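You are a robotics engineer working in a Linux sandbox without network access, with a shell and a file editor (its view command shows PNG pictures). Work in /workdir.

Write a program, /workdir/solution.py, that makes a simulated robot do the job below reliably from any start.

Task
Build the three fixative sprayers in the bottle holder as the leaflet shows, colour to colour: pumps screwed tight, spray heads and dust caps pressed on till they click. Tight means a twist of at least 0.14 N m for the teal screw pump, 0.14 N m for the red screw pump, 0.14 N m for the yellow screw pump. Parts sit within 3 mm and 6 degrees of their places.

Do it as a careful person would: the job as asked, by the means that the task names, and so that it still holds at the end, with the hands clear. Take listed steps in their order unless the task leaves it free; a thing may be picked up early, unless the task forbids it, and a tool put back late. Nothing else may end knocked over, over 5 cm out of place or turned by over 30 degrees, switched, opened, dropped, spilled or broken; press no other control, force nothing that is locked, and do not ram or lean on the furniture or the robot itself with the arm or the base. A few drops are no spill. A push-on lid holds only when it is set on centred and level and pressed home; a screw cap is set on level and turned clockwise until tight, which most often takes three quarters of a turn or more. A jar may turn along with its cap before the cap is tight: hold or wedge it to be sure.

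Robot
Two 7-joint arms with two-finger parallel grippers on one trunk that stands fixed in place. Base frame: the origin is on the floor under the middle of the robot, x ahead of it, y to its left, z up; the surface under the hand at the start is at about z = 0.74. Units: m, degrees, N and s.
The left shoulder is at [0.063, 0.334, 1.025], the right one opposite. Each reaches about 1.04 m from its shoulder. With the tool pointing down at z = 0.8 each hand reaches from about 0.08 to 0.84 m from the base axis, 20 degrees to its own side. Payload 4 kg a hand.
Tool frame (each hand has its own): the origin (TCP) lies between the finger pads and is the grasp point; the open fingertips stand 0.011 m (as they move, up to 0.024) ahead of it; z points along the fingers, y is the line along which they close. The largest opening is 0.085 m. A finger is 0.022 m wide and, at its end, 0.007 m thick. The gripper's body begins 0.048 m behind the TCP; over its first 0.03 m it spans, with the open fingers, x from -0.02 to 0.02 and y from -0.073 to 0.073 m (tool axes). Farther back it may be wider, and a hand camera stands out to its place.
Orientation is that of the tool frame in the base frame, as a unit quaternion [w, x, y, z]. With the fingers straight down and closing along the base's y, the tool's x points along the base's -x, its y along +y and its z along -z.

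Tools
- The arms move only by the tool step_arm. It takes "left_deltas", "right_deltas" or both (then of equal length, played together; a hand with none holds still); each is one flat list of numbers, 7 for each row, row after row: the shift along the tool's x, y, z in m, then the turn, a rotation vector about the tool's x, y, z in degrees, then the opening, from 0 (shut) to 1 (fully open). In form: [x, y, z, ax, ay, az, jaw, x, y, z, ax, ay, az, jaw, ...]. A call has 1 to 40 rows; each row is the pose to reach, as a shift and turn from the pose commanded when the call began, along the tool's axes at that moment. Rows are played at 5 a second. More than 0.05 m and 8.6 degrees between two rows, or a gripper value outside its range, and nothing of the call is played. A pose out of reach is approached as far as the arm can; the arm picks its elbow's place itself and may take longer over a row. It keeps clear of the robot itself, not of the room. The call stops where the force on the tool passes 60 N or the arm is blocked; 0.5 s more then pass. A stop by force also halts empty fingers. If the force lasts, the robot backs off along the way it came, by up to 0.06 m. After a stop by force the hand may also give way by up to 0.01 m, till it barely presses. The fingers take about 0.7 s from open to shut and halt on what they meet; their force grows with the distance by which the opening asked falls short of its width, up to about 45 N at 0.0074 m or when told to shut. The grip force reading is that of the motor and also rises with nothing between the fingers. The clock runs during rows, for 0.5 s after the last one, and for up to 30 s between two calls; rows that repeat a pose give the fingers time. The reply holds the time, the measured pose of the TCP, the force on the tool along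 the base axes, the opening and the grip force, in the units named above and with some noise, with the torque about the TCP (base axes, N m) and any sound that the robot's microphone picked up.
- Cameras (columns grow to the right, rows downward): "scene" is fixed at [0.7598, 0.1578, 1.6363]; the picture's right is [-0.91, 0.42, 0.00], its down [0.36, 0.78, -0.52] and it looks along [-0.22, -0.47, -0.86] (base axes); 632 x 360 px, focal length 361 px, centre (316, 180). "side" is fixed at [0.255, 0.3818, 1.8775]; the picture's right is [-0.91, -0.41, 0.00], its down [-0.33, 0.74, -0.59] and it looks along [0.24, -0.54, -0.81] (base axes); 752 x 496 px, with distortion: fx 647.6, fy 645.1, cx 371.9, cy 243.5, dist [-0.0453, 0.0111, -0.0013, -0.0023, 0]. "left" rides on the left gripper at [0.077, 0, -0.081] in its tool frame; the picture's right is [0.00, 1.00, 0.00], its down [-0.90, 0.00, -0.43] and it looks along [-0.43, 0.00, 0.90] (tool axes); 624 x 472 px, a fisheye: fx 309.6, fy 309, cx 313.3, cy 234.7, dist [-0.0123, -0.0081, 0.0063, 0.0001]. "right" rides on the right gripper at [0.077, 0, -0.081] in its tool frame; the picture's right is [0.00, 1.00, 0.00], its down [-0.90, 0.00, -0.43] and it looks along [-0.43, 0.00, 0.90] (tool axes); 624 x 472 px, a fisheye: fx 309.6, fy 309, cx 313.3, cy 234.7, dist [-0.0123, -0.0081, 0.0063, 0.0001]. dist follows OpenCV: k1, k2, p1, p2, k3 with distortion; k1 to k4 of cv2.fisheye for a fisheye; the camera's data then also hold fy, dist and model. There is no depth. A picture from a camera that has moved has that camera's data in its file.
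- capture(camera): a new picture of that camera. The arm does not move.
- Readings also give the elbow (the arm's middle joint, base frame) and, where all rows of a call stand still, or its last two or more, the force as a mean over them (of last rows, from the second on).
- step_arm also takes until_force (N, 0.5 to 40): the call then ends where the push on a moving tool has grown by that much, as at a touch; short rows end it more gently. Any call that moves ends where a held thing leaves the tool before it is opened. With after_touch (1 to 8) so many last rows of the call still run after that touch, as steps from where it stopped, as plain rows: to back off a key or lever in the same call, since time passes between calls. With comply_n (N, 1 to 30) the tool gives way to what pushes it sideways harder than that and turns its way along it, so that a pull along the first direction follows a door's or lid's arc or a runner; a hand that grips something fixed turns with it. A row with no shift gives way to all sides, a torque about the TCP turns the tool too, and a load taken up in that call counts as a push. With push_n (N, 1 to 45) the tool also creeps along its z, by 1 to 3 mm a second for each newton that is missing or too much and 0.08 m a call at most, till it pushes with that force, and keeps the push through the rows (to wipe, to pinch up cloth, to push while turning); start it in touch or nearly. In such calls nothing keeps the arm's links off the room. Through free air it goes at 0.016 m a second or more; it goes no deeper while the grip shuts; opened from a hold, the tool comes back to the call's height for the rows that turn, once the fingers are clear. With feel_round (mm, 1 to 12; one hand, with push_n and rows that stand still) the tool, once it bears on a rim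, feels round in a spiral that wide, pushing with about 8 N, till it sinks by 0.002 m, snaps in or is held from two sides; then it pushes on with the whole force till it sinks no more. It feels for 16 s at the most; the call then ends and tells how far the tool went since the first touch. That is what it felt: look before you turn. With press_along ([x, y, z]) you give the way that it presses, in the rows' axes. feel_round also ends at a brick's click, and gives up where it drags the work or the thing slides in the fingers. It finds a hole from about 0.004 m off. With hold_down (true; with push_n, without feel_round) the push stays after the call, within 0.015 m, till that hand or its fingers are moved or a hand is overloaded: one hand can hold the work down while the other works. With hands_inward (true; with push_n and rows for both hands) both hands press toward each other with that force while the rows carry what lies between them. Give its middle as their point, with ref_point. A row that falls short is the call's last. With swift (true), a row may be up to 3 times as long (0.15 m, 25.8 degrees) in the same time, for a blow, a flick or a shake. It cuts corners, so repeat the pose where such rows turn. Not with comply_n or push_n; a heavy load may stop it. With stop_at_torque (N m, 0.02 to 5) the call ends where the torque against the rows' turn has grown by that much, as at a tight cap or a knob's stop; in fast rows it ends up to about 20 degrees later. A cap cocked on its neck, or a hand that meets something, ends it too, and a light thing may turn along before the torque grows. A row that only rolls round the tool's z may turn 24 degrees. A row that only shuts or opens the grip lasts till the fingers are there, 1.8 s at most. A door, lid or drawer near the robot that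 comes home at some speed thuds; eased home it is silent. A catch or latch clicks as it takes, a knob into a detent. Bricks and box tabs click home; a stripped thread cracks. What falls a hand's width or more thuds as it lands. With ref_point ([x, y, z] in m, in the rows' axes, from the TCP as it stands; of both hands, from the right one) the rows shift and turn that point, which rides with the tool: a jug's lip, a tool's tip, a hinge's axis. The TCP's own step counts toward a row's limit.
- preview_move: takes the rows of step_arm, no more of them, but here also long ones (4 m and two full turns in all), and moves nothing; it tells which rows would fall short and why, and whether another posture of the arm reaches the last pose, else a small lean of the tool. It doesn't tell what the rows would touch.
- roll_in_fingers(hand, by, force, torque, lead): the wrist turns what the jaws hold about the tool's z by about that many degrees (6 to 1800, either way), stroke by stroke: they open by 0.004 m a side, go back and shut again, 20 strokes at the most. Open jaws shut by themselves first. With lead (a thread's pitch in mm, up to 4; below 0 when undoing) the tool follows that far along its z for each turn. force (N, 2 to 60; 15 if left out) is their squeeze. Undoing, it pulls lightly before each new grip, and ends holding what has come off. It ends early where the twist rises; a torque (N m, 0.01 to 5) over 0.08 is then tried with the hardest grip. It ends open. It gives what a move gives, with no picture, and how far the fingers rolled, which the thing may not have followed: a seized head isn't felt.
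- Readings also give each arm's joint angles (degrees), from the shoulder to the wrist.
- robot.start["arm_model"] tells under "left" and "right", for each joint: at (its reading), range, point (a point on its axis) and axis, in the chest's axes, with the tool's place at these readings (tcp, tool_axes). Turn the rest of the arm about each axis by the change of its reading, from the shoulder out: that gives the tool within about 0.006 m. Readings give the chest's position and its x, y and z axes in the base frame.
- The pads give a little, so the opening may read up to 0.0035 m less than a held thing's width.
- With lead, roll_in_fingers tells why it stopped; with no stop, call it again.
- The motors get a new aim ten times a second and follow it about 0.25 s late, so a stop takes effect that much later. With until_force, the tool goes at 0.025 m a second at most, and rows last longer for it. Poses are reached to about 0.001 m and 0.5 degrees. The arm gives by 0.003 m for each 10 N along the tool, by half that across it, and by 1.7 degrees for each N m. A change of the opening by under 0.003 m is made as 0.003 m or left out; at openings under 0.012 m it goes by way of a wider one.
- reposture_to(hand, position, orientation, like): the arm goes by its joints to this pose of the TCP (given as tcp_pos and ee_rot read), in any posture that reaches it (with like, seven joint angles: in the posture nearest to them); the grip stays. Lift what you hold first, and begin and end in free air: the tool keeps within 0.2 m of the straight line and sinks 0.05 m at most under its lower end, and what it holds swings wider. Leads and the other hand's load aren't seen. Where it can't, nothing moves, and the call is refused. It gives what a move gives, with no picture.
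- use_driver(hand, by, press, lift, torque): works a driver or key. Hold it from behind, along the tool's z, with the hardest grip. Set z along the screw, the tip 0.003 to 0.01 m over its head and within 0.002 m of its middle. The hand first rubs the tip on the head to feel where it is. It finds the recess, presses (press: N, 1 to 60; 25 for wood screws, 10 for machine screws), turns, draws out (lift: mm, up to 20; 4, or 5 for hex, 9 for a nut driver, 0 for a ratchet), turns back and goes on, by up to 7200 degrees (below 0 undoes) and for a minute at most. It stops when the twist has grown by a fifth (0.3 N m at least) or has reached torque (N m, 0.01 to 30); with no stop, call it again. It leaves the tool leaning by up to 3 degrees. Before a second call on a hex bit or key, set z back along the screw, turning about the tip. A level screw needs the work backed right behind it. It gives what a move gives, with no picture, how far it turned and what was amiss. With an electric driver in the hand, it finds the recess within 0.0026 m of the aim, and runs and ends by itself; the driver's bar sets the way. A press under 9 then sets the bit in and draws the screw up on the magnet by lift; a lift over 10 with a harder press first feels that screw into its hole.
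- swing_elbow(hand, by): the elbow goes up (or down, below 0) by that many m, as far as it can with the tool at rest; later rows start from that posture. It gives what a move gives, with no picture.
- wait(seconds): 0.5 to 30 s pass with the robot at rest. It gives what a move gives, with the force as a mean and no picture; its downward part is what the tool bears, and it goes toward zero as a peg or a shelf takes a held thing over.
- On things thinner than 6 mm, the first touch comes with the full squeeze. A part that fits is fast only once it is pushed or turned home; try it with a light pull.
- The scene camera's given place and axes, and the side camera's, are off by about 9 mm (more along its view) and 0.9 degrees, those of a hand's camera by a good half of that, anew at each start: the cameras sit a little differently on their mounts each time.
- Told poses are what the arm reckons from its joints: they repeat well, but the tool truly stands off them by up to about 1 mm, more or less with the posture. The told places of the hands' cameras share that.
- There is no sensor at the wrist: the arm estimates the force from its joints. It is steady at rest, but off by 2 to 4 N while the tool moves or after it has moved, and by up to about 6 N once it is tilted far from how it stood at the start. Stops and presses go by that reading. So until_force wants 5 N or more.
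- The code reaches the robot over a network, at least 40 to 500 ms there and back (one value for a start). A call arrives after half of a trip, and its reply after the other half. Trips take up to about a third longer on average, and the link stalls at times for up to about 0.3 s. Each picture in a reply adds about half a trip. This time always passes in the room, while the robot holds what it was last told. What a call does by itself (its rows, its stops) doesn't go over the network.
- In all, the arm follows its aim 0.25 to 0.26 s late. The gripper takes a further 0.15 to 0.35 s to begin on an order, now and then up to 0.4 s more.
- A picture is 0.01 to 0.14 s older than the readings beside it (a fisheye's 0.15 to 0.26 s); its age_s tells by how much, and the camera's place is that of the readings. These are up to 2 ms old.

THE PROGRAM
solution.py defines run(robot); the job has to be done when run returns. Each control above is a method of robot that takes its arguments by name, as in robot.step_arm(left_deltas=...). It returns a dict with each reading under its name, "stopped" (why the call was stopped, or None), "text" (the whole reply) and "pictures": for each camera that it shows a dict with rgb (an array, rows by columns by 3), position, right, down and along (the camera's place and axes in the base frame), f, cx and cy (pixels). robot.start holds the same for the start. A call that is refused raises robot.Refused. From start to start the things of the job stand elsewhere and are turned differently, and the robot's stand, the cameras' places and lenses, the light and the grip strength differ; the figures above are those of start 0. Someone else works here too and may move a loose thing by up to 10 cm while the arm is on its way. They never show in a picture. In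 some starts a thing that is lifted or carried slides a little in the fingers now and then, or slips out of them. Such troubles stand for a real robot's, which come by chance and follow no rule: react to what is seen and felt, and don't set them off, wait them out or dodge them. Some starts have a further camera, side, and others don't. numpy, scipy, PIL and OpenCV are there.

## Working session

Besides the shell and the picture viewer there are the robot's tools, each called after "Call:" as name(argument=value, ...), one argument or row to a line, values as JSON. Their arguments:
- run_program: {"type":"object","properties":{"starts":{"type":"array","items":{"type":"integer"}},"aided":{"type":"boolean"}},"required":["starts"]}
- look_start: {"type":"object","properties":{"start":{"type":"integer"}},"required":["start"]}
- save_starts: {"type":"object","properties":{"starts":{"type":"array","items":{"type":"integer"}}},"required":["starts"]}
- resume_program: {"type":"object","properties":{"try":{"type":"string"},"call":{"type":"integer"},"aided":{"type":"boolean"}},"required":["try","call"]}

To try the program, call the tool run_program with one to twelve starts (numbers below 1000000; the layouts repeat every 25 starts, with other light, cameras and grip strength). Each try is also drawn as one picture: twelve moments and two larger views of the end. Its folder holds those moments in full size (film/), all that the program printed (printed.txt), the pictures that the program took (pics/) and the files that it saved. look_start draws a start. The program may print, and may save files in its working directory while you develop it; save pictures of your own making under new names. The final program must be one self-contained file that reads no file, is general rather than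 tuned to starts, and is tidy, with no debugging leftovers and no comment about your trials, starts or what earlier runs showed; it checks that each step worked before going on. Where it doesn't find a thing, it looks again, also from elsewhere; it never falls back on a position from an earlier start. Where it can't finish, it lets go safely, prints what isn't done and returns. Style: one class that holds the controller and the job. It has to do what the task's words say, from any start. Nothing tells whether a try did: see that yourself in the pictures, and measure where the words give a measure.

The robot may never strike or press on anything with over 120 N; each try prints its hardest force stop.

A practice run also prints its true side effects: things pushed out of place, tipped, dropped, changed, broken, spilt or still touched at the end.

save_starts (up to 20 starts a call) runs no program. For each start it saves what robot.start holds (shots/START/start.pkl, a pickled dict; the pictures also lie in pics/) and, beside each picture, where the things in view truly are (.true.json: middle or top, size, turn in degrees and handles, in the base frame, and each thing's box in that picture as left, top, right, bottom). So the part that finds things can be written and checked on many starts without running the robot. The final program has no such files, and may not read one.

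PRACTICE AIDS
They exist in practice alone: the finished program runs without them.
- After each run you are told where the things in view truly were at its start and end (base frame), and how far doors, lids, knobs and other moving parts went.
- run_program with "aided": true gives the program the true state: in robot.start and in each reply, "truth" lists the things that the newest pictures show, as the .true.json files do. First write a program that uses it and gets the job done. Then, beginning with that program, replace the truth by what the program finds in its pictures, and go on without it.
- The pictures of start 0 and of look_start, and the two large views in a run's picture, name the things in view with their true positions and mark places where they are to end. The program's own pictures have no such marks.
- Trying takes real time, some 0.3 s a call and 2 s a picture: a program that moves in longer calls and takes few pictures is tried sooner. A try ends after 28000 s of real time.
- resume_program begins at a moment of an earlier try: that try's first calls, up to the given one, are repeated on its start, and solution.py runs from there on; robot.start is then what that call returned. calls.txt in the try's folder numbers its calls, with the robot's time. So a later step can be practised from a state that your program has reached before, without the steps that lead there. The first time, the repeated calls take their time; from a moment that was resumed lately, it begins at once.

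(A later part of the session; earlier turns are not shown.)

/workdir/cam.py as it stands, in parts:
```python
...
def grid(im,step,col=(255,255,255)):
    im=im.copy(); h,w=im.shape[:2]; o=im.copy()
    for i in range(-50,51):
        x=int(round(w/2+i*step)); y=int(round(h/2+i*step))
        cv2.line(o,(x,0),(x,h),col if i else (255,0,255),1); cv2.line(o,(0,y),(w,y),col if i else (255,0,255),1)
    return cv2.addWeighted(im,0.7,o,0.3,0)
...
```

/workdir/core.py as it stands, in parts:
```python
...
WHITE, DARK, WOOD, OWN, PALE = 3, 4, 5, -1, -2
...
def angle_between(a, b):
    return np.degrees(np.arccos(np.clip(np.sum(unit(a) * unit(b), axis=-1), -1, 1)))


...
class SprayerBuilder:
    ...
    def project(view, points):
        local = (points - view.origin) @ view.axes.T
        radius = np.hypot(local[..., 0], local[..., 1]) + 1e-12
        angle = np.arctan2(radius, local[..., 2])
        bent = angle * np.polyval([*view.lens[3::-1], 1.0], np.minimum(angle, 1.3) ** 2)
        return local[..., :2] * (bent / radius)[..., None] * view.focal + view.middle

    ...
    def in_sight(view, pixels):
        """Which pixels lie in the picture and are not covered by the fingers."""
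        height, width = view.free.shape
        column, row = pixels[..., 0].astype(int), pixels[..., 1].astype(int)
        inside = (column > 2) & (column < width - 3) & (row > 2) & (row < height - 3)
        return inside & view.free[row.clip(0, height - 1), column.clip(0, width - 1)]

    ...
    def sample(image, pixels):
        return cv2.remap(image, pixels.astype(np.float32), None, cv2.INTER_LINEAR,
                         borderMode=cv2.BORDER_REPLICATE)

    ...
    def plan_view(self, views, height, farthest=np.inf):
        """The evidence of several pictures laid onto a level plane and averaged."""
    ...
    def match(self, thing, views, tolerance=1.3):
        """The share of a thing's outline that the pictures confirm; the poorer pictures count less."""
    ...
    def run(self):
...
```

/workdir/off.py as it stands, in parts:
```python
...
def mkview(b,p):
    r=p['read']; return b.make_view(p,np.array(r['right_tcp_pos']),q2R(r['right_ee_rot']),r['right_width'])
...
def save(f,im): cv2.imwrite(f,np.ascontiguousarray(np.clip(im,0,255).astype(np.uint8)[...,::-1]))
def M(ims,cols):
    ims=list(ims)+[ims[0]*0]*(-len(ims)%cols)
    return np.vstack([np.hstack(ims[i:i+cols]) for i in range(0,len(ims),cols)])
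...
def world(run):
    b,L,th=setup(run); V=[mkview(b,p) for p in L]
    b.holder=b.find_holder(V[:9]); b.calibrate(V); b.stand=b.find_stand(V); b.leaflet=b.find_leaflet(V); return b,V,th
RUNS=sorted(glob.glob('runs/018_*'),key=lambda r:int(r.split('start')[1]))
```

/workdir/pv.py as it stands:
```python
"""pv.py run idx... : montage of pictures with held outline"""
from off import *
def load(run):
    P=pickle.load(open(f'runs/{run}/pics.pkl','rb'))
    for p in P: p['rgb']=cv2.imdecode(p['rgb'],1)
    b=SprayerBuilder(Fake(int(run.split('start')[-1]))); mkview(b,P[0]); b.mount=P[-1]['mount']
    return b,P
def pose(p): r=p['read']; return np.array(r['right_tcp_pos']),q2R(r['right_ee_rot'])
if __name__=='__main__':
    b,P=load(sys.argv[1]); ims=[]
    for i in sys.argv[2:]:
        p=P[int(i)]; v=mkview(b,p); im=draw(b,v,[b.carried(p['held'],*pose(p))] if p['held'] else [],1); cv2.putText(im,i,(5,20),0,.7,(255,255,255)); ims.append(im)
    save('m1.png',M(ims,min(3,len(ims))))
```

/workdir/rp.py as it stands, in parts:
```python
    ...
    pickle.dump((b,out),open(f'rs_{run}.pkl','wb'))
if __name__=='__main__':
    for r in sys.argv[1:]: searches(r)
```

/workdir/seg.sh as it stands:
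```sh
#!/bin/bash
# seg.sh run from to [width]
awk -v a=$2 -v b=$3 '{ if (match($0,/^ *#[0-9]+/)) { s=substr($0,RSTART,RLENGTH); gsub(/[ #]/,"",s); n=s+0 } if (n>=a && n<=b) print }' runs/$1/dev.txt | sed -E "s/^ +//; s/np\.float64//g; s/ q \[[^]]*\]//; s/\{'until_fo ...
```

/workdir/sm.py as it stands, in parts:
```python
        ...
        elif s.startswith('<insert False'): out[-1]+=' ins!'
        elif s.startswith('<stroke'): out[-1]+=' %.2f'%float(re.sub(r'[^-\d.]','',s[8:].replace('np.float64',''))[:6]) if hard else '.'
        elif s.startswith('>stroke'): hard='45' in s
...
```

View /workdir/m1.png

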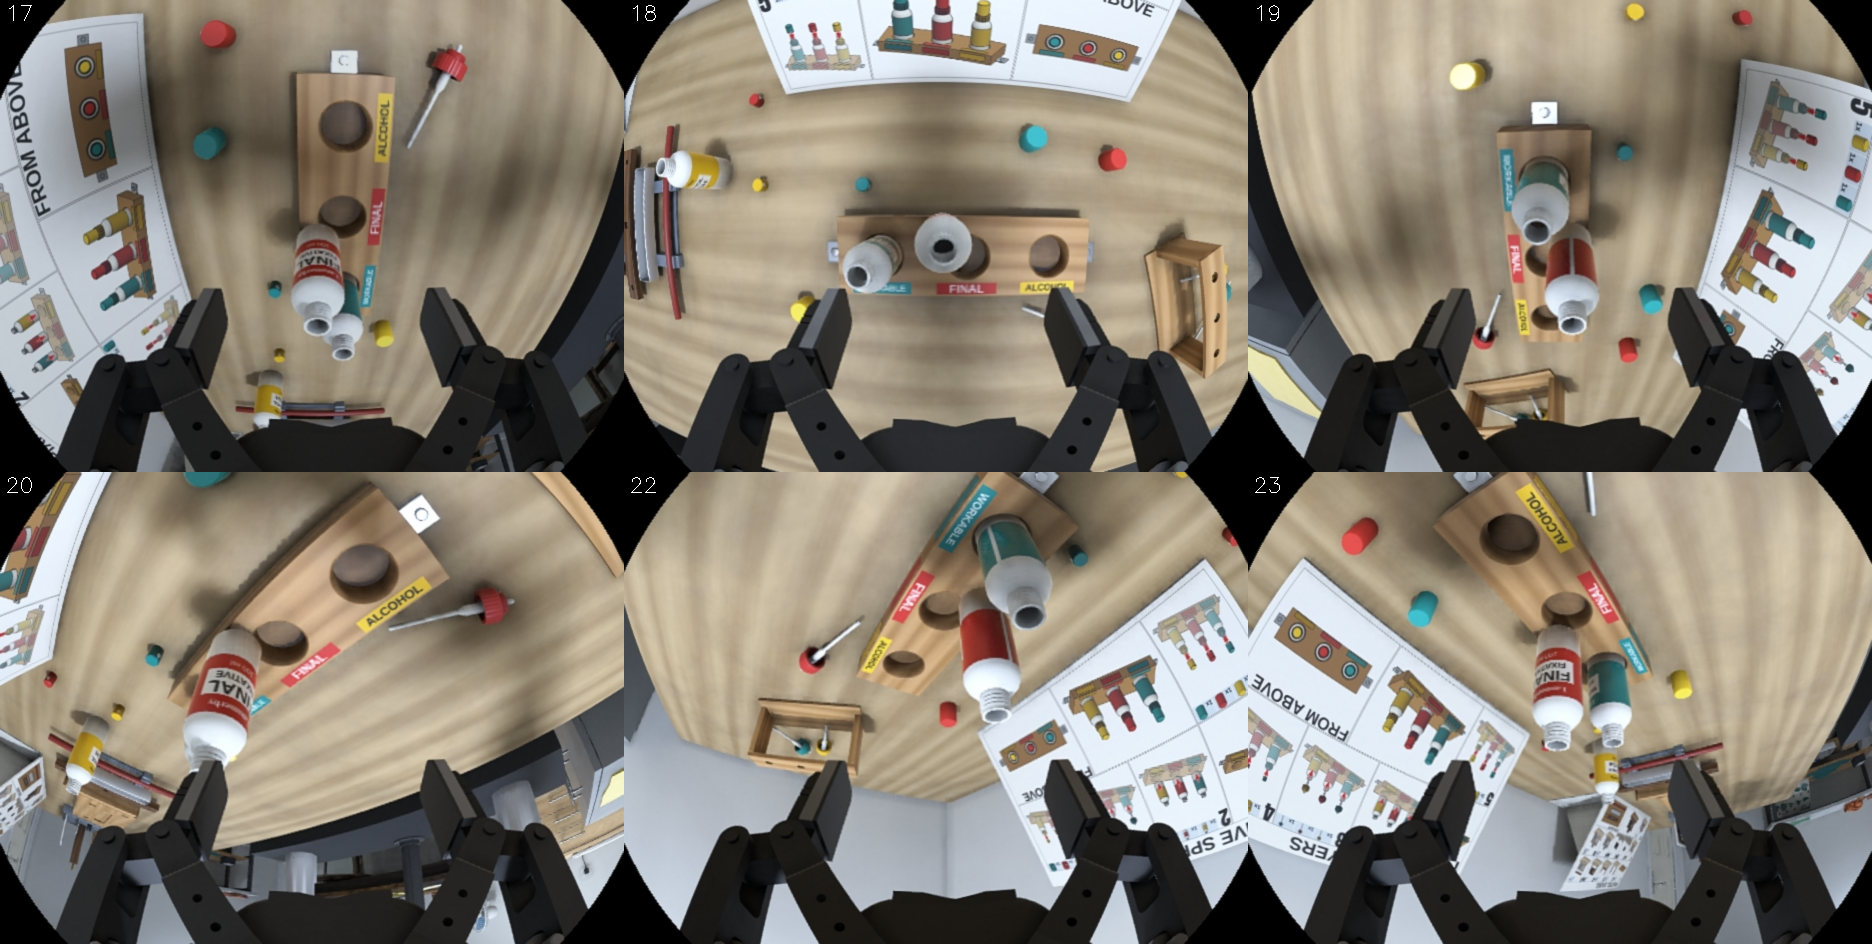

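```bash
cd /workdir && F='s/ \[.hardest.*//'; ./seg.sh 025_start11 788 812 200 | sed "$F"; echo ======; ./seg.sh 025_start8 565 637 200 | sed "$F" | grep -vE "^[<>]bear_down" | cut -c1-150 | awk 'NR<200' | grep -vE "step 2 " 
```

```text
#788 step 4 1820.7 [0.7711 -0.2122 0.7752] F [-0.9 3.7 -0.6] Tz -0.23 w 0.0148 
#789 step 8 1823.0 [0.7706 -0.2115 0.855] F [-1.2 2.3 -1.6] Tz -0.11 w 0.0148 
<take True 
>insert
#790 step 25 1828.7 [0.6278 -0.1925 0.9186] F [-1.3 2.1 -1.0] Tz 0.11 w 0.0148 
#791 PIC 275
EXPECT [-0.008 0. 0.0222] [-0.939 -0. -0.343] head0 [ 0.6482 -0.2044 0.9185] ax [-0. 0. 1.] m 0.99 | err [ 0.2 -0.4 -0.5] tilt 0/178
>measure_hold .
<measure_hold True [-0.0075 0.0015 0.0222] [-0.939 -0. -0.343] head0 [ 0.6489 -0.2029 0.918 ] ax [-0. 0. 1.] m 0.99 | err [ 0.9 1.1 -1. ] tilt 0/178
>press_on [ 0.6263 -0.1928 0.8852] . [ 0.6263 -0.1928 0.9072]
#792 step 2 1830.1 [0.6264 -0.1925 0.9071] F [-1.3 3.4 -1.0] Tz 0.0 w 0.0148 
#793 step 4 uf6 1831.7 [0.6261 -0.1936 0.8951] F [-1.7 1.4 0.6] Tz 0.21 w 0.0148 
#794 step 3 uf6 1833.0 [0.6266 -0.1928 0.8881] F [-0.4 2.2 -1.5] Tz 0.05 w 0.0148 
>bear_down 28
#795 step 2 1834.0 [0.6263 -0.1928 0.887] F [-0.8 2.6 0.3] Tz -0.05 w 0.0148 
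#796 step 2 1835.1 [0.6265 -0.1927 0.887] F [-2.9 2.1 5.7] Tz 0.14 w 0.0148 
#797 step 2 1836.2 [0.6268 -0.1926 0.8869] F [-3.7 2.2 8.9] Tz 0.14 w 0.0148 
#798 step 2 1837.3 [0.6274 -0.1922 0.8871] F [-3.2 1.9 12.3] Tz 0.09 w 0.0148 
#799 step 2 1838.4 [0.627 -0.1927 0.8871] F [-3.9 3.6 14.0] Tz -0.1 w 0.0148 
#800 step 2 1839.5 [0.6266 -0.193 0.8869] F [-3.4 3.8 15.9] Tz -0.18 w 0.0148 
#801 step 2 1840.5 [0.6269 -0.1931 0.887] F [-2.7 4.7 20.2] Tz -0.24 w 0.0148 
#802 step 2 1841.6 [0.6267 -0.1929 0.8868] F [-1.9 3.6 22.9] Tz -0.24 w 0.0148 
#803 step 2 1842.7 [0.6267 -0.1927 0.886] F [-3.0 4.4 23.4] Tz -0.22 w 0.0148 
#804 step 2 1843.8 [0.6267 -0.1926 0.8855] F [-3.6 4.1 24.1] Tz -0.18 w 0.0148 
#805 step 2 1844.9 [0.6265 -0.1927 0.8838] F [-3.3 4.7 25.6] Tz -0.04 w 0.0148 
<bear_down None 
#806 step 4 1846.4 [0.6264 -0.1927 0.8849] F [-1.7 4.5 -0.1] Tz -0.3 w 0.0148 
<press_on True 
#807 step 4 1848.2 [0.6265 -0.1928 0.8843] F [-1.3 2.9 -1.5] Tz 0.06 w 0.0328 ['heard: thud']
#808 step 7 1850.3 [0.5789 -0.1644 0.9069] F [-0.1 3.0 -0.6] Tz -0.25 w 0.0328 
<insert True 
>inspect head 0
#809 step 13 1854.4 [0.617 -0.1508 0.9479] F [-0.9 2.3 -1.4] Tz -0.11 w 0.0852 
#810 PIC 276
top head0 m 0.03 rise -0.1 socket off [-0.2 0. 76.4] b[ 649 -204 804]t0 p[ 649 -204 823]t0 h[ 318 -175 747]t90
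#811 step 25 1860.4 [0.6167 -0.216 0.9489] F [-0.7 1.8 -0.6] Tz -0.03 w 0.0852 
#812 step 16 1864.3 [0.6176 -0.2558 0.9481] F [1.0 2.1 0.0] Tz 0.02 w 0.0852 
======
#565 step 21 1490.0 [0.579 -0.3525 0.9188] F [3.6 1.4 0.1] Tz 0.16 w 0.0148 
#566 PIC 89
EXPECT [-0.0077 0. 0.0212] [-0.939 -0. -0.345] head1 [ 0.5985 -0.3413 0.9187] ax [0. 0. 1.] m 0.98 | err [ 0.5 0.7 -1.3] tilt 0/2
>measure_hold .
<measure_hold True [-0.0082 0.0012 0.0212] [-0.939 0. -0.345] head1 [ 0.5981 -0.3402 0.9192] ax [0. 0. 1.] m 0.98 | err [ 0.1 1.8 -0.8] tilt 0/2
>press_on [ 0.5782 -0.3522 0.8841] . [ 0.5782 -0.3522 0.9061]
#568 step 4 uf6 1493.7 [0.5776 -0.3523 0.8944] F [2.9 1.6 -0.2] Tz 0.03 w 0.0148 
#569 step 3 uf6 1495.3 [0.5788 -0.3521 0.8871] F [1.6 1.4 1.0] Tz 0.05 w 0.0148 
#580 step 4 1510.6 [0.5788 -0.353 0.8821] F [1.9 1.9 3.6] Tz -0.07 w 0.0148 
<press_on True 
#581 step 4 1512.9 [0.579 -0.3521 0.8814] F [2.2 1.7 2.2] Tz -0.08 w 0.0328 
#582 step 6 1515.0 [0.5307 -0.3806 0.9035] F [3.3 1.1 -1.1] Tz 0.14 w 0.0328 
<insert True 
>inspect head 1
#583 step 28 1521.5 [0.551 -0.329 1.0084] F [1.0 -0.3 -0.4] Tz -0.16 w 0.0848 
#584 step 22 1526.8 [0.5667 -0.2881 0.9481] F [1.2 1.0 0.5] Tz -0.09 w 0.0848 
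#585 PIC 90
top head1 m 0.39 rise 3.8 socket off [-0.2 0.1 80.3] b[ 600 -340 804]t0 p[ 600 -340 823]t0 h[ 597 -341 883]t28
#586 step 25 1533.4 [0.5671 -0.3528 0.9477] F [1.8 0.9 0.5] Tz 0.04 w 0.0848 
#587 step 16 1537.5 [0.5672 -0.3919 0.9493] F [1.5 1.1 0.6] Tz 0.14 w 0.0848 
#588 PIC 91
top head1 m 0.39 rise 3.0 socket off [-0.7 -0.6 79.5] b[ 600 -340 804]t0 p[ 600 -340 823]t0 h[ 597 -341 883]t28
<inspect False 
>press_from_above head 1
#589 step 22 1544.5 [0.5978 -0.3397 0.9509] F [0.9 1.1 0.4] Tz -0.1 w 0.0 
#590 step 7 uf6 1547.0 [0.5988 -0.3402 0.9212] F [0.9 0.1 0.5] Tz 0.01 w 0.0 
#611 step 4 1575.5 [0.6 -0.3413 0.9168] F [-0.1 0.2 3.8] Tz -0.24 w 0.0 
#612 step 3 1577.0 [0.5983 -0.3398 0.9497] F [1.1 0.4 1.0] Tz 0.07 w 0.0 
<press_from_above True 
>inspect head 1
#613 step 22 1583.3 [0.5687 -0.2875 0.9481] F [1.0 1.0 -0.4] Tz -0.08 w 0.0852 
#614 PIC 92
top head1 m 0.43 rise 3.6 socket off [-0.5 0.2 80.1] b[ 600 -340 804]t0 p[ 600 -340 823]t0 h[ 598 -341 883]t20
#615 step 25 1589.9 [0.5683 -0.3531 0.9483] F [1.2 2.1 0.9] Tz -0.13 w 0.0852 
#616 step 16 1594.0 [0.5682 -0.3925 0.9486] F [0.4 1.4 0.0] Tz -0.13 w 0.0852 
#617 PIC 93
top head1 m 0.45 rise 2.9 socket off [-1.1 -0.2 79.4] b[ 600 -340 804]t0 p[ 600 -340 823]t0 h[ 598 -341 883]t20
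<inspect False 
<fit_part False 
>fit_part head 1
>inspect head 1
#618 step 25 1600.6 [0.5681 -0.3264 0.9483] F [1.2 1.2 0.8] Tz -0.15 w 0.0852 
#619 step 16 1604.8 [0.5681 -0.2874 0.9482] F [0.2 -0.7 0.0] Tz -0.14 w 0.0852 
#620 PIC 94
top head1 m 0.45 rise 3.3 socket off [ 0. -0.6 79.8] b[ 600 -340 804]t0 p[ 600 -340 823]t0 h[ 598 -341 883]t20
#621 step 25 1611.3 [0.5678 -0.3523 0.9484] F [1.3 0.9 -0.7] Tz -0.15 w 0.0852 
#622 step 16 1615.5 [0.5681 -0.3927 0.9477] F [0.4 1.7 1.1] Tz 0.15 w 0.0852 
#623 PIC 95
top head1 m 0.44 rise 3.2 socket off [-1.2 -0.1 79.7] b[ 600 -340 804]t0 p[ 600 -340 823]t0 h[ 598 -341 883]t20
<inspect False 
>press_from_above head 1
#624 step 22 1622.7 [0.5981 -0.3393 0.9508] F [0.5 -0.3 1.1] Tz -0.11 w 0.0 
#625 step 7 uf6 1625.0 [0.5985 -0.3395 0.9216] F [0.2 0.4 1.0] Tz -0.01 w 0.0 
#635 step 4 1638.8 [0.5981 -0.3394 0.9125] F [1.4 0.2 2.6] Tz -0.11 w 0.0 
#636 step 3 1640.3 [0.5975 -0.34 0.9513] F [0.9 0.2 0.3] Tz -0.25 w 0.0 
<press_from_above True 
>inspect head 1
#637 step 22 1646.3 [0.5681 -0.2867 0.9476] F [1.7 0.5 0.9] Tz -0.21 w 0.0852 
```

```bash
cd /workdir && F='s/ \[.hardest.*//'; ./seg.sh 025_start7 229 262 220 | sed "$F"
```

```text
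#229 PIC 47
top pump0 m 0.93 rise 0.2 socket off [ 0.1 -0.5 50.7] b[ 650 -206 804]t0 p[ 650 -206 823]t0
<inspect True 
<fit_part True 
>fit_part pump 1
>plan pump1 [ 0.5392 -0.6792 0.7518] ax [-0.55 -0.8 -0.23] m 0.70 | err [-1.8 -3.7 6. ] tilt 104/88
<plan pose [ 0.5343 -0.6878 0.7692] z [ 0.28 0.48 -0.83] x [0.49 0.68 0.55] w 0.029 open 0.047 gap 0.025 True 
>take
#230 step 23 503.5 [0.5146 -0.7159 0.8189] F [1.1 -2.0 2.3] Tz 0.19 w 0.0473 
#231 PIC 48
>confirm pump1 [ 0.5392 -0.6792 0.7518] ax [-0.55 -0.8 -0.23] m 0.70 | err [-1.8 -3.7 6. ] tilt 104/88 .
<confirm pump1 [ 0.5404 -0.6775 0.7518] ax [-0.53 -0.81 -0.25] m 0.74 | err [-1.3 -1.5 6.4] tilt 104/88 
#232 step 12 uf8 506.6 [0.533 -0.6901 0.775] F [1.5 -1.9 2.0] Tz 0.37 w 0.0473 
#233 step 3 uf8 507.7 [0.5362 -0.686 0.7687] F [0.9 -1.7 0.4] Tz 0.39 w 0.0473 
#234 step 4 509.5 [0.5362 -0.6861 0.7688] F [0.6 -1.0 0.4] Tz 0.32 w 0.0288 
#235 step 4 510.8 [0.5361 -0.6857 0.7749] F [0.5 -1.8 2.5] Tz 0.05 w 0.0288 
#236 step 8 513.9 [0.4989 -0.7243 0.8004] F [1.9 -2.3 2.7] Tz 0.29 w 0.0288 stopped in row 8 (right hand): the arm was blocked (forearm on something ou ['the right forearm leant on something up to 66 N' 'hardest press of
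<take True 
>insert
#237 step 40 522.5 [0.6083 -0.297 1.0202] F [-1.8 -2.6 1.2] Tz 0.53 w 0.0288
#238 step 10 525.0 [0.6312 -0.2859 0.9723] F [-1.7 -1.6 -0.1] Tz 0.41 w 0.0288
#239 PIC 49
EXPECT [-0.0016 0. 0.0194] [-0.941 -0. -0.339] pump1 [ 0.6494 -0.2907 0.9673] ax [-0.01 -0. 1. ] m 0.74 | err [-6.4 1.4 -0.4] tilt 0/16
>measure_hold .
<measure_hold True [-0.0006 -0.0007 0.0195] [-0.941 0.01 -0.339] pump1 [ 0.6489 -0.2913 0.9663] ax [-0. 0.01 1. ] m 0.74 | err [-7. 0.5 -1.4] tilt 0/16
>lower_in [ 0.6308 -0.2854 0.8648] . [ 0.6308 -0.2854 0.9618]
#240 step 2 526.1 [0.63 -0.2859 0.9624] F [-1.5 -2.8 1.8] Tz 0.57 w 0.0288
#241 step 23 uf6 530.7 [0.6335 -0.2861 0.8786] F [1.5 -2.8 2.0] Tz 0.52 w 0.0288 stopped in row 20 force
#242 step 2 531.6 [0.6326 -0.2863 0.8826] F [2.5 -1.9 1.7] Tz 0.17 w 0.0288
#243 step 7 uf6 532.9 [0.6333 -0.2863 0.8788] F [2.6 -1.9 1.9] Tz 0.26 w 0.0288 stopped in row 4 force
#244 step 2 533.9 [0.628 -0.2849 0.8829] F [3.2 -3.3 1.2] Tz 0.35 w 0.0288
#245 step 7 uf6 535.1 [0.6286 -0.2846 0.8797] F [1.8 -1.5 0.7] Tz 0.32 w 0.0288 stopped in row 4 force
#246 step 2 536.1 [0.6289 -0.2829 0.883] F [-0.9 -0.7 0.6] Tz 0.16 w 0.0288
#247 step 7 uf6 537.4 [0.63 -0.2823 0.8795] F [-1.8 -0.1 1.3] Tz 0.12 w 0.0288 stopped in row 4 force
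#248 step 2 538.3 [0.6299 -0.288 0.883] F [-2.0 -1.5 1.2] Tz 0.37 w 0.0288
#249 step 7 uf6 539.6 [0.6301 -0.2877 0.8792] F [-0.6 -1.4 0.8] Tz 0.25 w 0.0288 stopped in row 4 force
#250 step 2 540.6 [0.6348 -0.2867 0.8832] F [-1.9 -1.1 1.4] Tz 0.33 w 0.0288
#251 step 7 uf6 541.8 [0.6345 -0.2859 0.8791] F [-1.9 -2.3 2.4] Tz 0.38 w 0.0288 stopped in row 3 force
#252 step 2 542.8 [0.6269 -0.285 0.8836] F [-0.7 -2.6 1.9] Tz 0.36 w 0.0288
#253 step 7 uf6 544.0 [0.6279 -0.286 0.8798] F [0.5 -2.9 1.8] Tz 0.24 w 0.0288 stopped in row 3 force
<lower_in False 
#254 step 11 546.8 [0.6296 -0.2847 0.9767] F [-3.0 -1.0 0.8] Tz 0.26 w 0.0288
<insert False 
>put_down
#255 step 25 552.4 [0.5583 -0.0944 0.8217] F [1.5 -0.6 2.5] Tz 0.16 w 0.0288
#256 step 12 uf6 554.5 [0.5587 -0.0954 0.7951] F [2.2 -1.2 1.5] Tz 0.2 w 0.0288 stopped in row 8 force
#257 step 4 556.2 [0.5586 -0.0952 0.7951] F [1.9 -1.1 1.6] Tz 0.2 w 0.0465
#258 step 6 558.0 [0.5674 -0.1134 0.852] F [1.0 -1.0 0.5] Tz 0.04 w 0.0465
<put_down None 
<fit_part False 
>fit_part pump 1
>examine ('pump' 1)
#259 step 13 561.8 [0.5382 -0.0551 0.8244] F [0.3 -1.4 2.1] Tz 0.08 w 0.0853
#260 PIC 50
#261 step 25 567.5 [0.5342 -0.0957 0.8253] F [-0.3 -1.0 2.0] Tz 0.14 w 0.0853
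#262 step 16 571.2 [0.5302 -0.12 0.8242] F [1.1 -1.8 2.1] Tz 0.14 w 0.0853
```

```bash
cd /workdir && grep -h "#236 " runs/025_start7/dev.txt | cut -c1-700; grep -l "leant on" runs/0{19,2}*/dev.txt; grep -h -B0 "blocked" runs/0{19,2}*/dev.txt | sed -E 's/np\.float64//g' | cut -c1-330 | head -20; ls shots/7/pics; python3 - <<'E'
import cv2,glob
ims=[cv2.imread(f) for f in sorted(glob.glob('/workdir/shots/7/pics/*.png'))]
import numpy as np
H=500
ims=[cv2.resize(i,(int(i.shape[1]*H/i.shape[0]),H)) for i in ims]
cv2.imwrite('/workdir/m1.png',np.hstack(ims))
E
```

```text
    #236 step 8  513.9 [0.4989, -0.7243, 0.8004] F [1.9, -2.3, 2.7] Tz 0.29 w 0.0288 q [-78, 88, -90, 52, 54, 90, 84] stopped in row 8 (right hand): the arm was blocked (forearm on something ou ['the right forearm leant on something, up to 66 N', 'hardest press of base, trunk or arm so far: 65 N', 'stops so far: 1']
runs/025_start7/dev.txt
    #236 step 8  513.9 [0.4989, -0.7243, 0.8004] F [1.9, -2.3, 2.7] Tz 0.29 w 0.0288 q [-78, 88, -90, 52, 54, 90, 84] stopped in row 8 (right hand): the arm was blocked (forearm on something ou ['the right forearm leant on something, up to 66 N', 'hardest press of base, trunk or arm so far: 65 N', 'stops so far: 1']
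000_left.json
000_left.png
000_left.true.json
000_right.json
000_right.png
000_right.true.json
000_scene.json
000_scene.png
000_scene.true.json
000_side.json
000_side.png
000_side.true.json
```

View /workdir/m1.png

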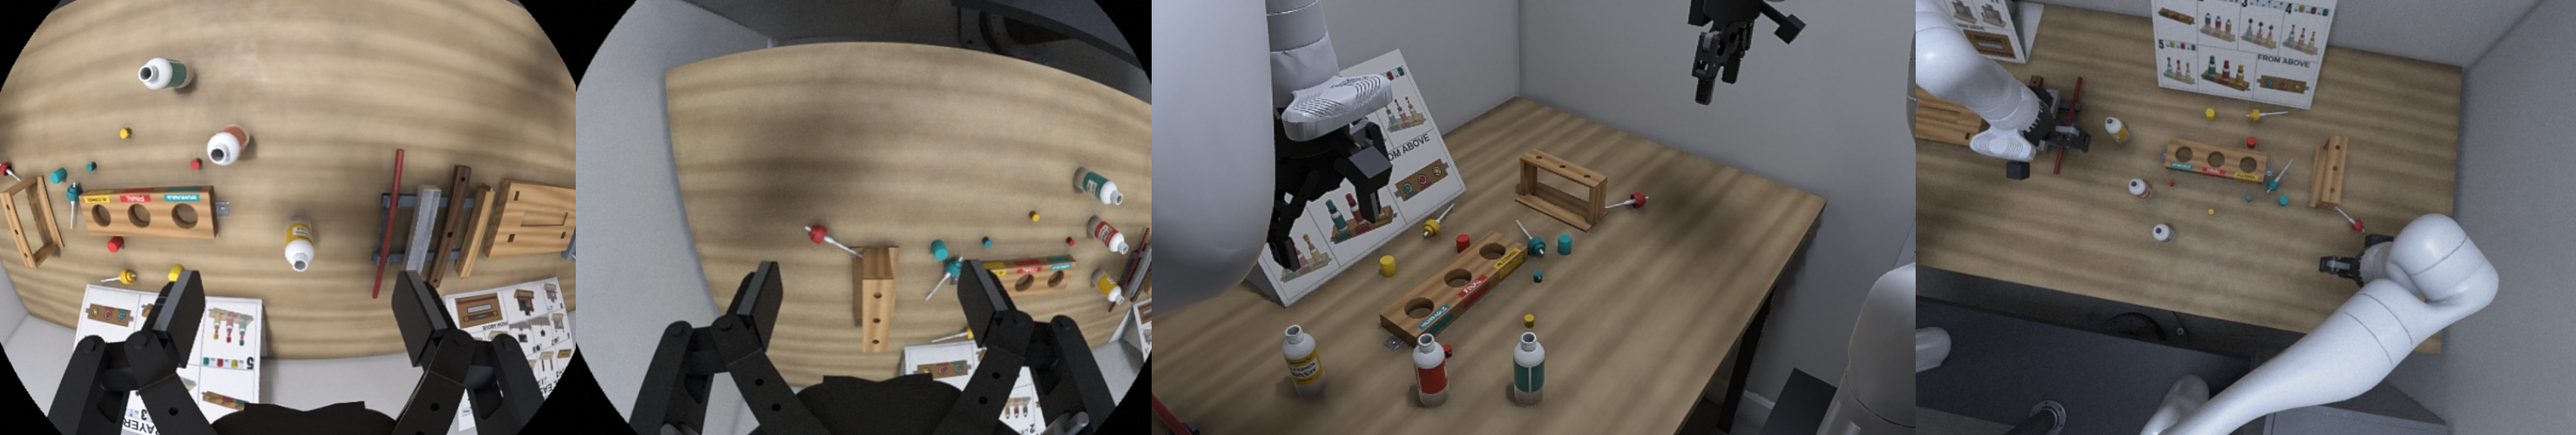

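```bash
cd /workdir && ls runs | tr '\n' ' ' | cut -c1-2500; cat > tw.py <<'E'
from off import *
from multiprocessing import Pool
def f(run):
    b,V,th=world(run)
    b.grid=np.dstack(np.mgrid[0.1:1.3:b.cell,-1.2:0.4:b.cell])
    P=b.plan_view(V,b.table)
    pts=np.dstack([b.grid,np.full(b.grid.shape[:2],b.table)])
    tot=0;cnt=0
    for v in V:
        px=b.project(v,pts); s=b.in_sight(v,px)[...,None]*(0.3/np.linalg.norm(pts-v.origin,axis=-1))[...,None]**2
        tot=tot+s*b.sample(v.rgb,px); cnt=cnt+s
    rgb=tot/np.maximum(cnt,1e-3)
    im=np.hstack([rgb,np.repeat(P[...,WOOD:WOOD+1],3,2)*255])
    im=cv2.resize(im.astype(np.float32),None,fx=.6,fy=.6,interpolation=cv2.INTER_AREA)
    cv2.putText(im,run.split('start')[1],(5,15),0,.5,(255,0,0))
    return im,b.holder.centre,b.links
if __name__=='__main__':
    print(RUNS)
    R=Pool(4).map(f,RUNS[:12])
    for r in R: print(r[1:])
    save('m1.png',M([r[0] for r in R],3))
E
python3 tw.py
```

```text
003_start3 004_start4 005_start4 006_start4 007_start4 008_start4 009_start4 010_start4 011_start4 012_start4 013_start4 014_start4 015_start4 016_start4 017_start4 018_start0 018_start1 018_start10 018_start11 018_start2 018_start24 018_start3 018_start5 018_start6 018_start7 018_start8 018_start9 019_start5 020_start0 020_start2 020_start5 020_start8 021_start0 021_start12 021_start13 021_start5 022_start14 022_start15 022_start5 023_start1 023_start3 023_start6 023_start9 024_start1 024_start2 024_start3 024_start4 025_start10 025_start11 025_start14 025_start15 025_start6 025_start7 025_start8 025_start9 
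['runs/018_start0', 'runs/018_start1', 'runs/018_start2', 'runs/018_start3', 'runs/018_start5', 'runs/018_start6', 'runs/018_start7', 'runs/018_start8', 'runs/018_start9', 'runs/018_start10', 'runs/018_start11', 'runs/018_start24']
(array([ 0.649, -0.289,  0.769]), array([0.421, 0.314, 0.31 ]))
(array([ 0.6  , -0.341,  0.769]), array([0.421, 0.314, 0.31 ]))
(array([ 0.599, -0.289,  0.769]), array([0.421, 0.314, 0.31 ]))
(array([ 0.601, -0.34 ,  0.769]), array([0.421, 0.314, 0.31 ]))
(array([ 0.6  , -0.291,  0.769]), array([0.421, 0.314, 0.31 ]))
(array([ 0.649, -0.291,  0.769]), array([0.421, 0.314, 0.31 ]))
(array([ 0.649, -0.291,  0.769]), array([0.421, 0.314, 0.31 ]))
(array([ 0.598, -0.34 ,  0.769]), array([0.421, 0.314, 0.31 ]))
(array([ 0.65 , -0.29 ,  0.769]), array([0.421, 0.314, 0.31 ]))
(array([ 0.599, -0.389,  0.769]), array([0.421, 0.314, 0.31 ]))
(array([ 0.649, -0.289,  0.769]), array([0.421, 0.314, 0.31 ]))
(array([ 0.599, -0.291,  0.769]), array([0.421, 0.314, 0.31 ]))
```

View /workdir/m1.png

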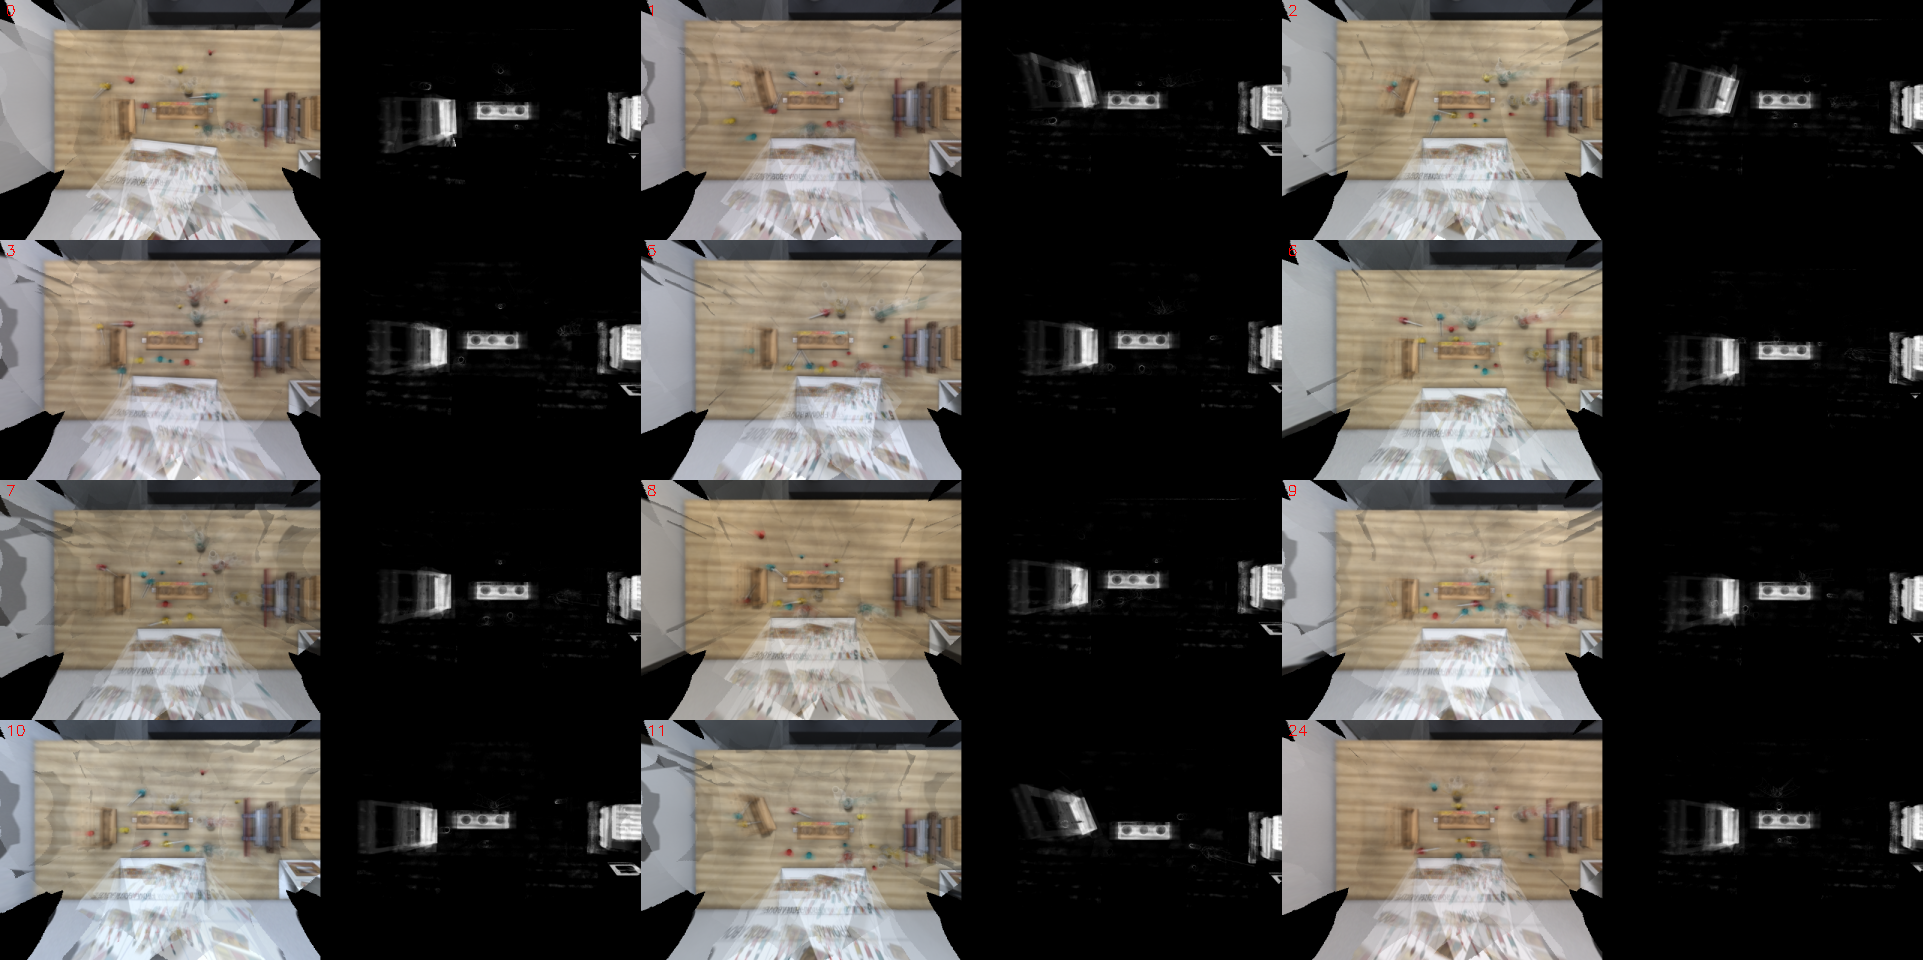

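```bash
cd /workdir && F='s/ \[.hardest.*//'; ./seg.sh 025_start11 766 787 200 | sed "$F" | grep -v " step "; cat rw.py; ls *.py; cat x_slip.py; cat mk.py
```

```text
FORCED ('head' 0) [ 0.6966 -0.1895 0.9392]
<fit_part False 
>fit_part head 0
>search ('head' 0)
#770 PIC 267
#772 PIC 268
#774 PIC 269
#776 PIC 270
>find_parts [4] [5]
<find_parts None ['pump1 [ 0.5553 -0.4335 0.7537] ax [-0.39 -0.91 0.12] m 0.83 | err [-0.9 0.7 -2.9] tilt 83/88' 'head0 [ 0.7708 -0.2102 0.7458] ax [0.44 0.9 0.02] m 0.99 | err [-1.2 0.8 -1.2] tilt 89
>examine ('head' 0)
#778 PIC 271
#780 PIC 272
#782 PIC 273
>hollowness head0 [ 0.7713 -0.2108 0.7459] ax [0.49 0.87 0.06] m 0.74 | err [-0.7 0.2 -1.1] tilt 87/90 1 [3]
<hollowness 1.12 
>hollowness head0 [ 0.7713 -0.2108 0.7459] ax [0.49 0.87 0.06] m 0.74 | err [-0.7 0.2 -1.1] tilt 87/90 -1 [3]
<hollowness 0.85533625 
<examine True 
<search True 
>plan head0 [ 0.7713 -0.2108 0.7459] ax [-0.49 -0.87 -0.06] m 0.74 | err [-0.7 0.2 -1.1] tilt 93/90
<plan pose [ 0.7708 -0.2117 0.769 ] z [ 0.19 0.34 -0.92] x [0.45 0.8 0.39] w 0.014 open 0.032 gap 0.024 True 
>take
#784 PIC 274
>confirm head0 [ 0.7713 -0.2108 0.7459] ax [-0.49 -0.87 -0.06] m 0.74 | err [-0.7 0.2 -1.1] tilt 93/90 .
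<confirm head0 [ 0.7716 -0.211 0.7459] ax [-0.43 -0.9 -0.05] m 0.99 | err [-0.4 0. -1.1] tilt 93/90 
from rp import *
def state(run,upto):
    """world from the log up to a call number"""
    f=f'ws_{run}.pkl'
    if os.path.exists(f): b,T=pickle.load(open(f,'rb'))
    else: b,P,T=world(run); b.robot=None; pickle.dump((b,T),open(f,'wb'))
    for l in T.split('\n'):
        m=re.match(r'\s*#(\d+)',l)
        if m and int(m.group(1))>upto: break
        m=re.match(r'\s*>fit_part (\w+) (\d)',l)
        if m: key=(m.group(1),int(m.group(2)))
        m=re.match(r"\s*>plan ([a-z]+)(\d) \[([^\]]*)\] ax \[([^\]]*)\]",l)
        if m: b.parts[m.group(1),int(m.group(2))]=b.part(m.group(1),int(m.group(2)),np.array(m.group(3).split(),float),np.array(m.group(4).split(),float))
        if '<insert True' in l: b.parts.pop(key,None); b.sprayers[key[1]]=b.sprayer(*key)
    return b
base.py
cal0.py
cam.py
col.py
core.py
dev.py
e1.py
e10.py
e11.py
e12.py
e13.py
e2.py
e3.py
e4.py
e5.py
e6.py
e7.py
e8.py
e9.py
ed.py
kin.py
lay.py
mk.py
mont.py
off.py
pv.py
rp.py
rp2.py
rw.py
sm.py
solution.py
summ.py
t1.py
t2.py
t3.py
t4.py
t5.py
t6.py
t_collect.py
tdraw.py
tfind.py
tgr.py
th2.py
thold.py
tin.py
tin2.py
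tly.py
tmc.py
tor0.py
tor1.py
tor2.py
tor3.py
tplan.py
tplan2.py
tpump.py
tside.py
tw.py
vw.py
x_drop.py
x_exp1.py
x_nohold.py
x_side.py
x_slip.py
_ins0=SprayerBuilder.insert; _TODROP=[]; _RNG=[]
def _ins1(self):
    if not _RNG:
        _RNG.append(np.random.default_rng(int(abs(self.mount[0])*1e8))); _TODROP.extend((k,int(_RNG[0].integers(3))) for k in ORDER)
    key=self.held.kind,self.held.colour
    if key in _TODROP:
        _TODROP.remove(key)
        pl=self.best_placing(self.held,self.held.width,[self.seat(*key)]); path=pl and self.route((pl.place+HOVER[key[0]]*UP,pl.turn))
        if path:
            n=int(_RNG[0].uniform(0,0.7)*len(path[0]))+1; self.follow(path[0][:n],path[1][:n])
        op=self.opening; _p('FORCED',key,self.pose()[0]); self.grip(self.held.width+0.015); self.grip(op); return False
    return _ins0(self)
SprayerBuilder.insert=_ins1
import glob,sys
s=''.join(open(f).read() for f in sorted(glob.glob('/workdir/src/[a-z]_*.py')))
if 'final' not in sys.argv:
    s+=open('/workdir/dev.py').read()
    for f in sys.argv[1:]: s+=open(f).read()
open('/workdir/solution.py','w').write(s); compile(s,'s','exec'); print(len(s.split('\n')),'lines')
```

```bash
cd /workdir && cat > t7.py <<'E'
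from pv import *
b,P=load('025_start11')
part=b.part('head',0,[0.7713,-0.2108,0.7459],[0.49,0.87,0.06])
ims=[]
for i in (271,272,273,274):
    v=mkview(b,P[i]); u,w=b.project(v,part.centre).astype(int)
    print(i,v.origin,angle_between(v.origin-part.centre,part.axes[:,2]),b.match(part,[v]))
    ims.append(np.vstack([cv2.resize(P[i]['rgb'],(480,363)),cv2.resize(P[i]['rgb'][w-30:w+30,u-30:u+30],(480,480),interpolation=cv2.INTER_CUBIC)]))
save('m1.png',np.hstack(ims))
E
python3 t7.py; grep -h -A1 "hollowness" runs/02[3-5]*/dev.txt | grep -E "hollowness" | sed -E 's/np\.float(64|32)//g; s/ +/ /g' | awk '/>hollowness/{k=$2; t=$(NF-2); next} {printf "%s %s %s\n",k,t,$2}' | paste - - | awk '{print $1,$2,$3,$6}' | cut -c1-50 | column -c 200
```

```text
271 [ 0.77  -0.361  0.859] 131.50320296170565 0.0
272 [ 0.784 -0.27   0.89 ] 103.76419839505523 0.535922225607051
273 [ 0.817 -0.16   0.915] 65.09400154391899 0.9829152026376524
274 [ 0.776 -0.196  0.937] 82.04326698841442 0.9411056461138325bash: column: command not found
```

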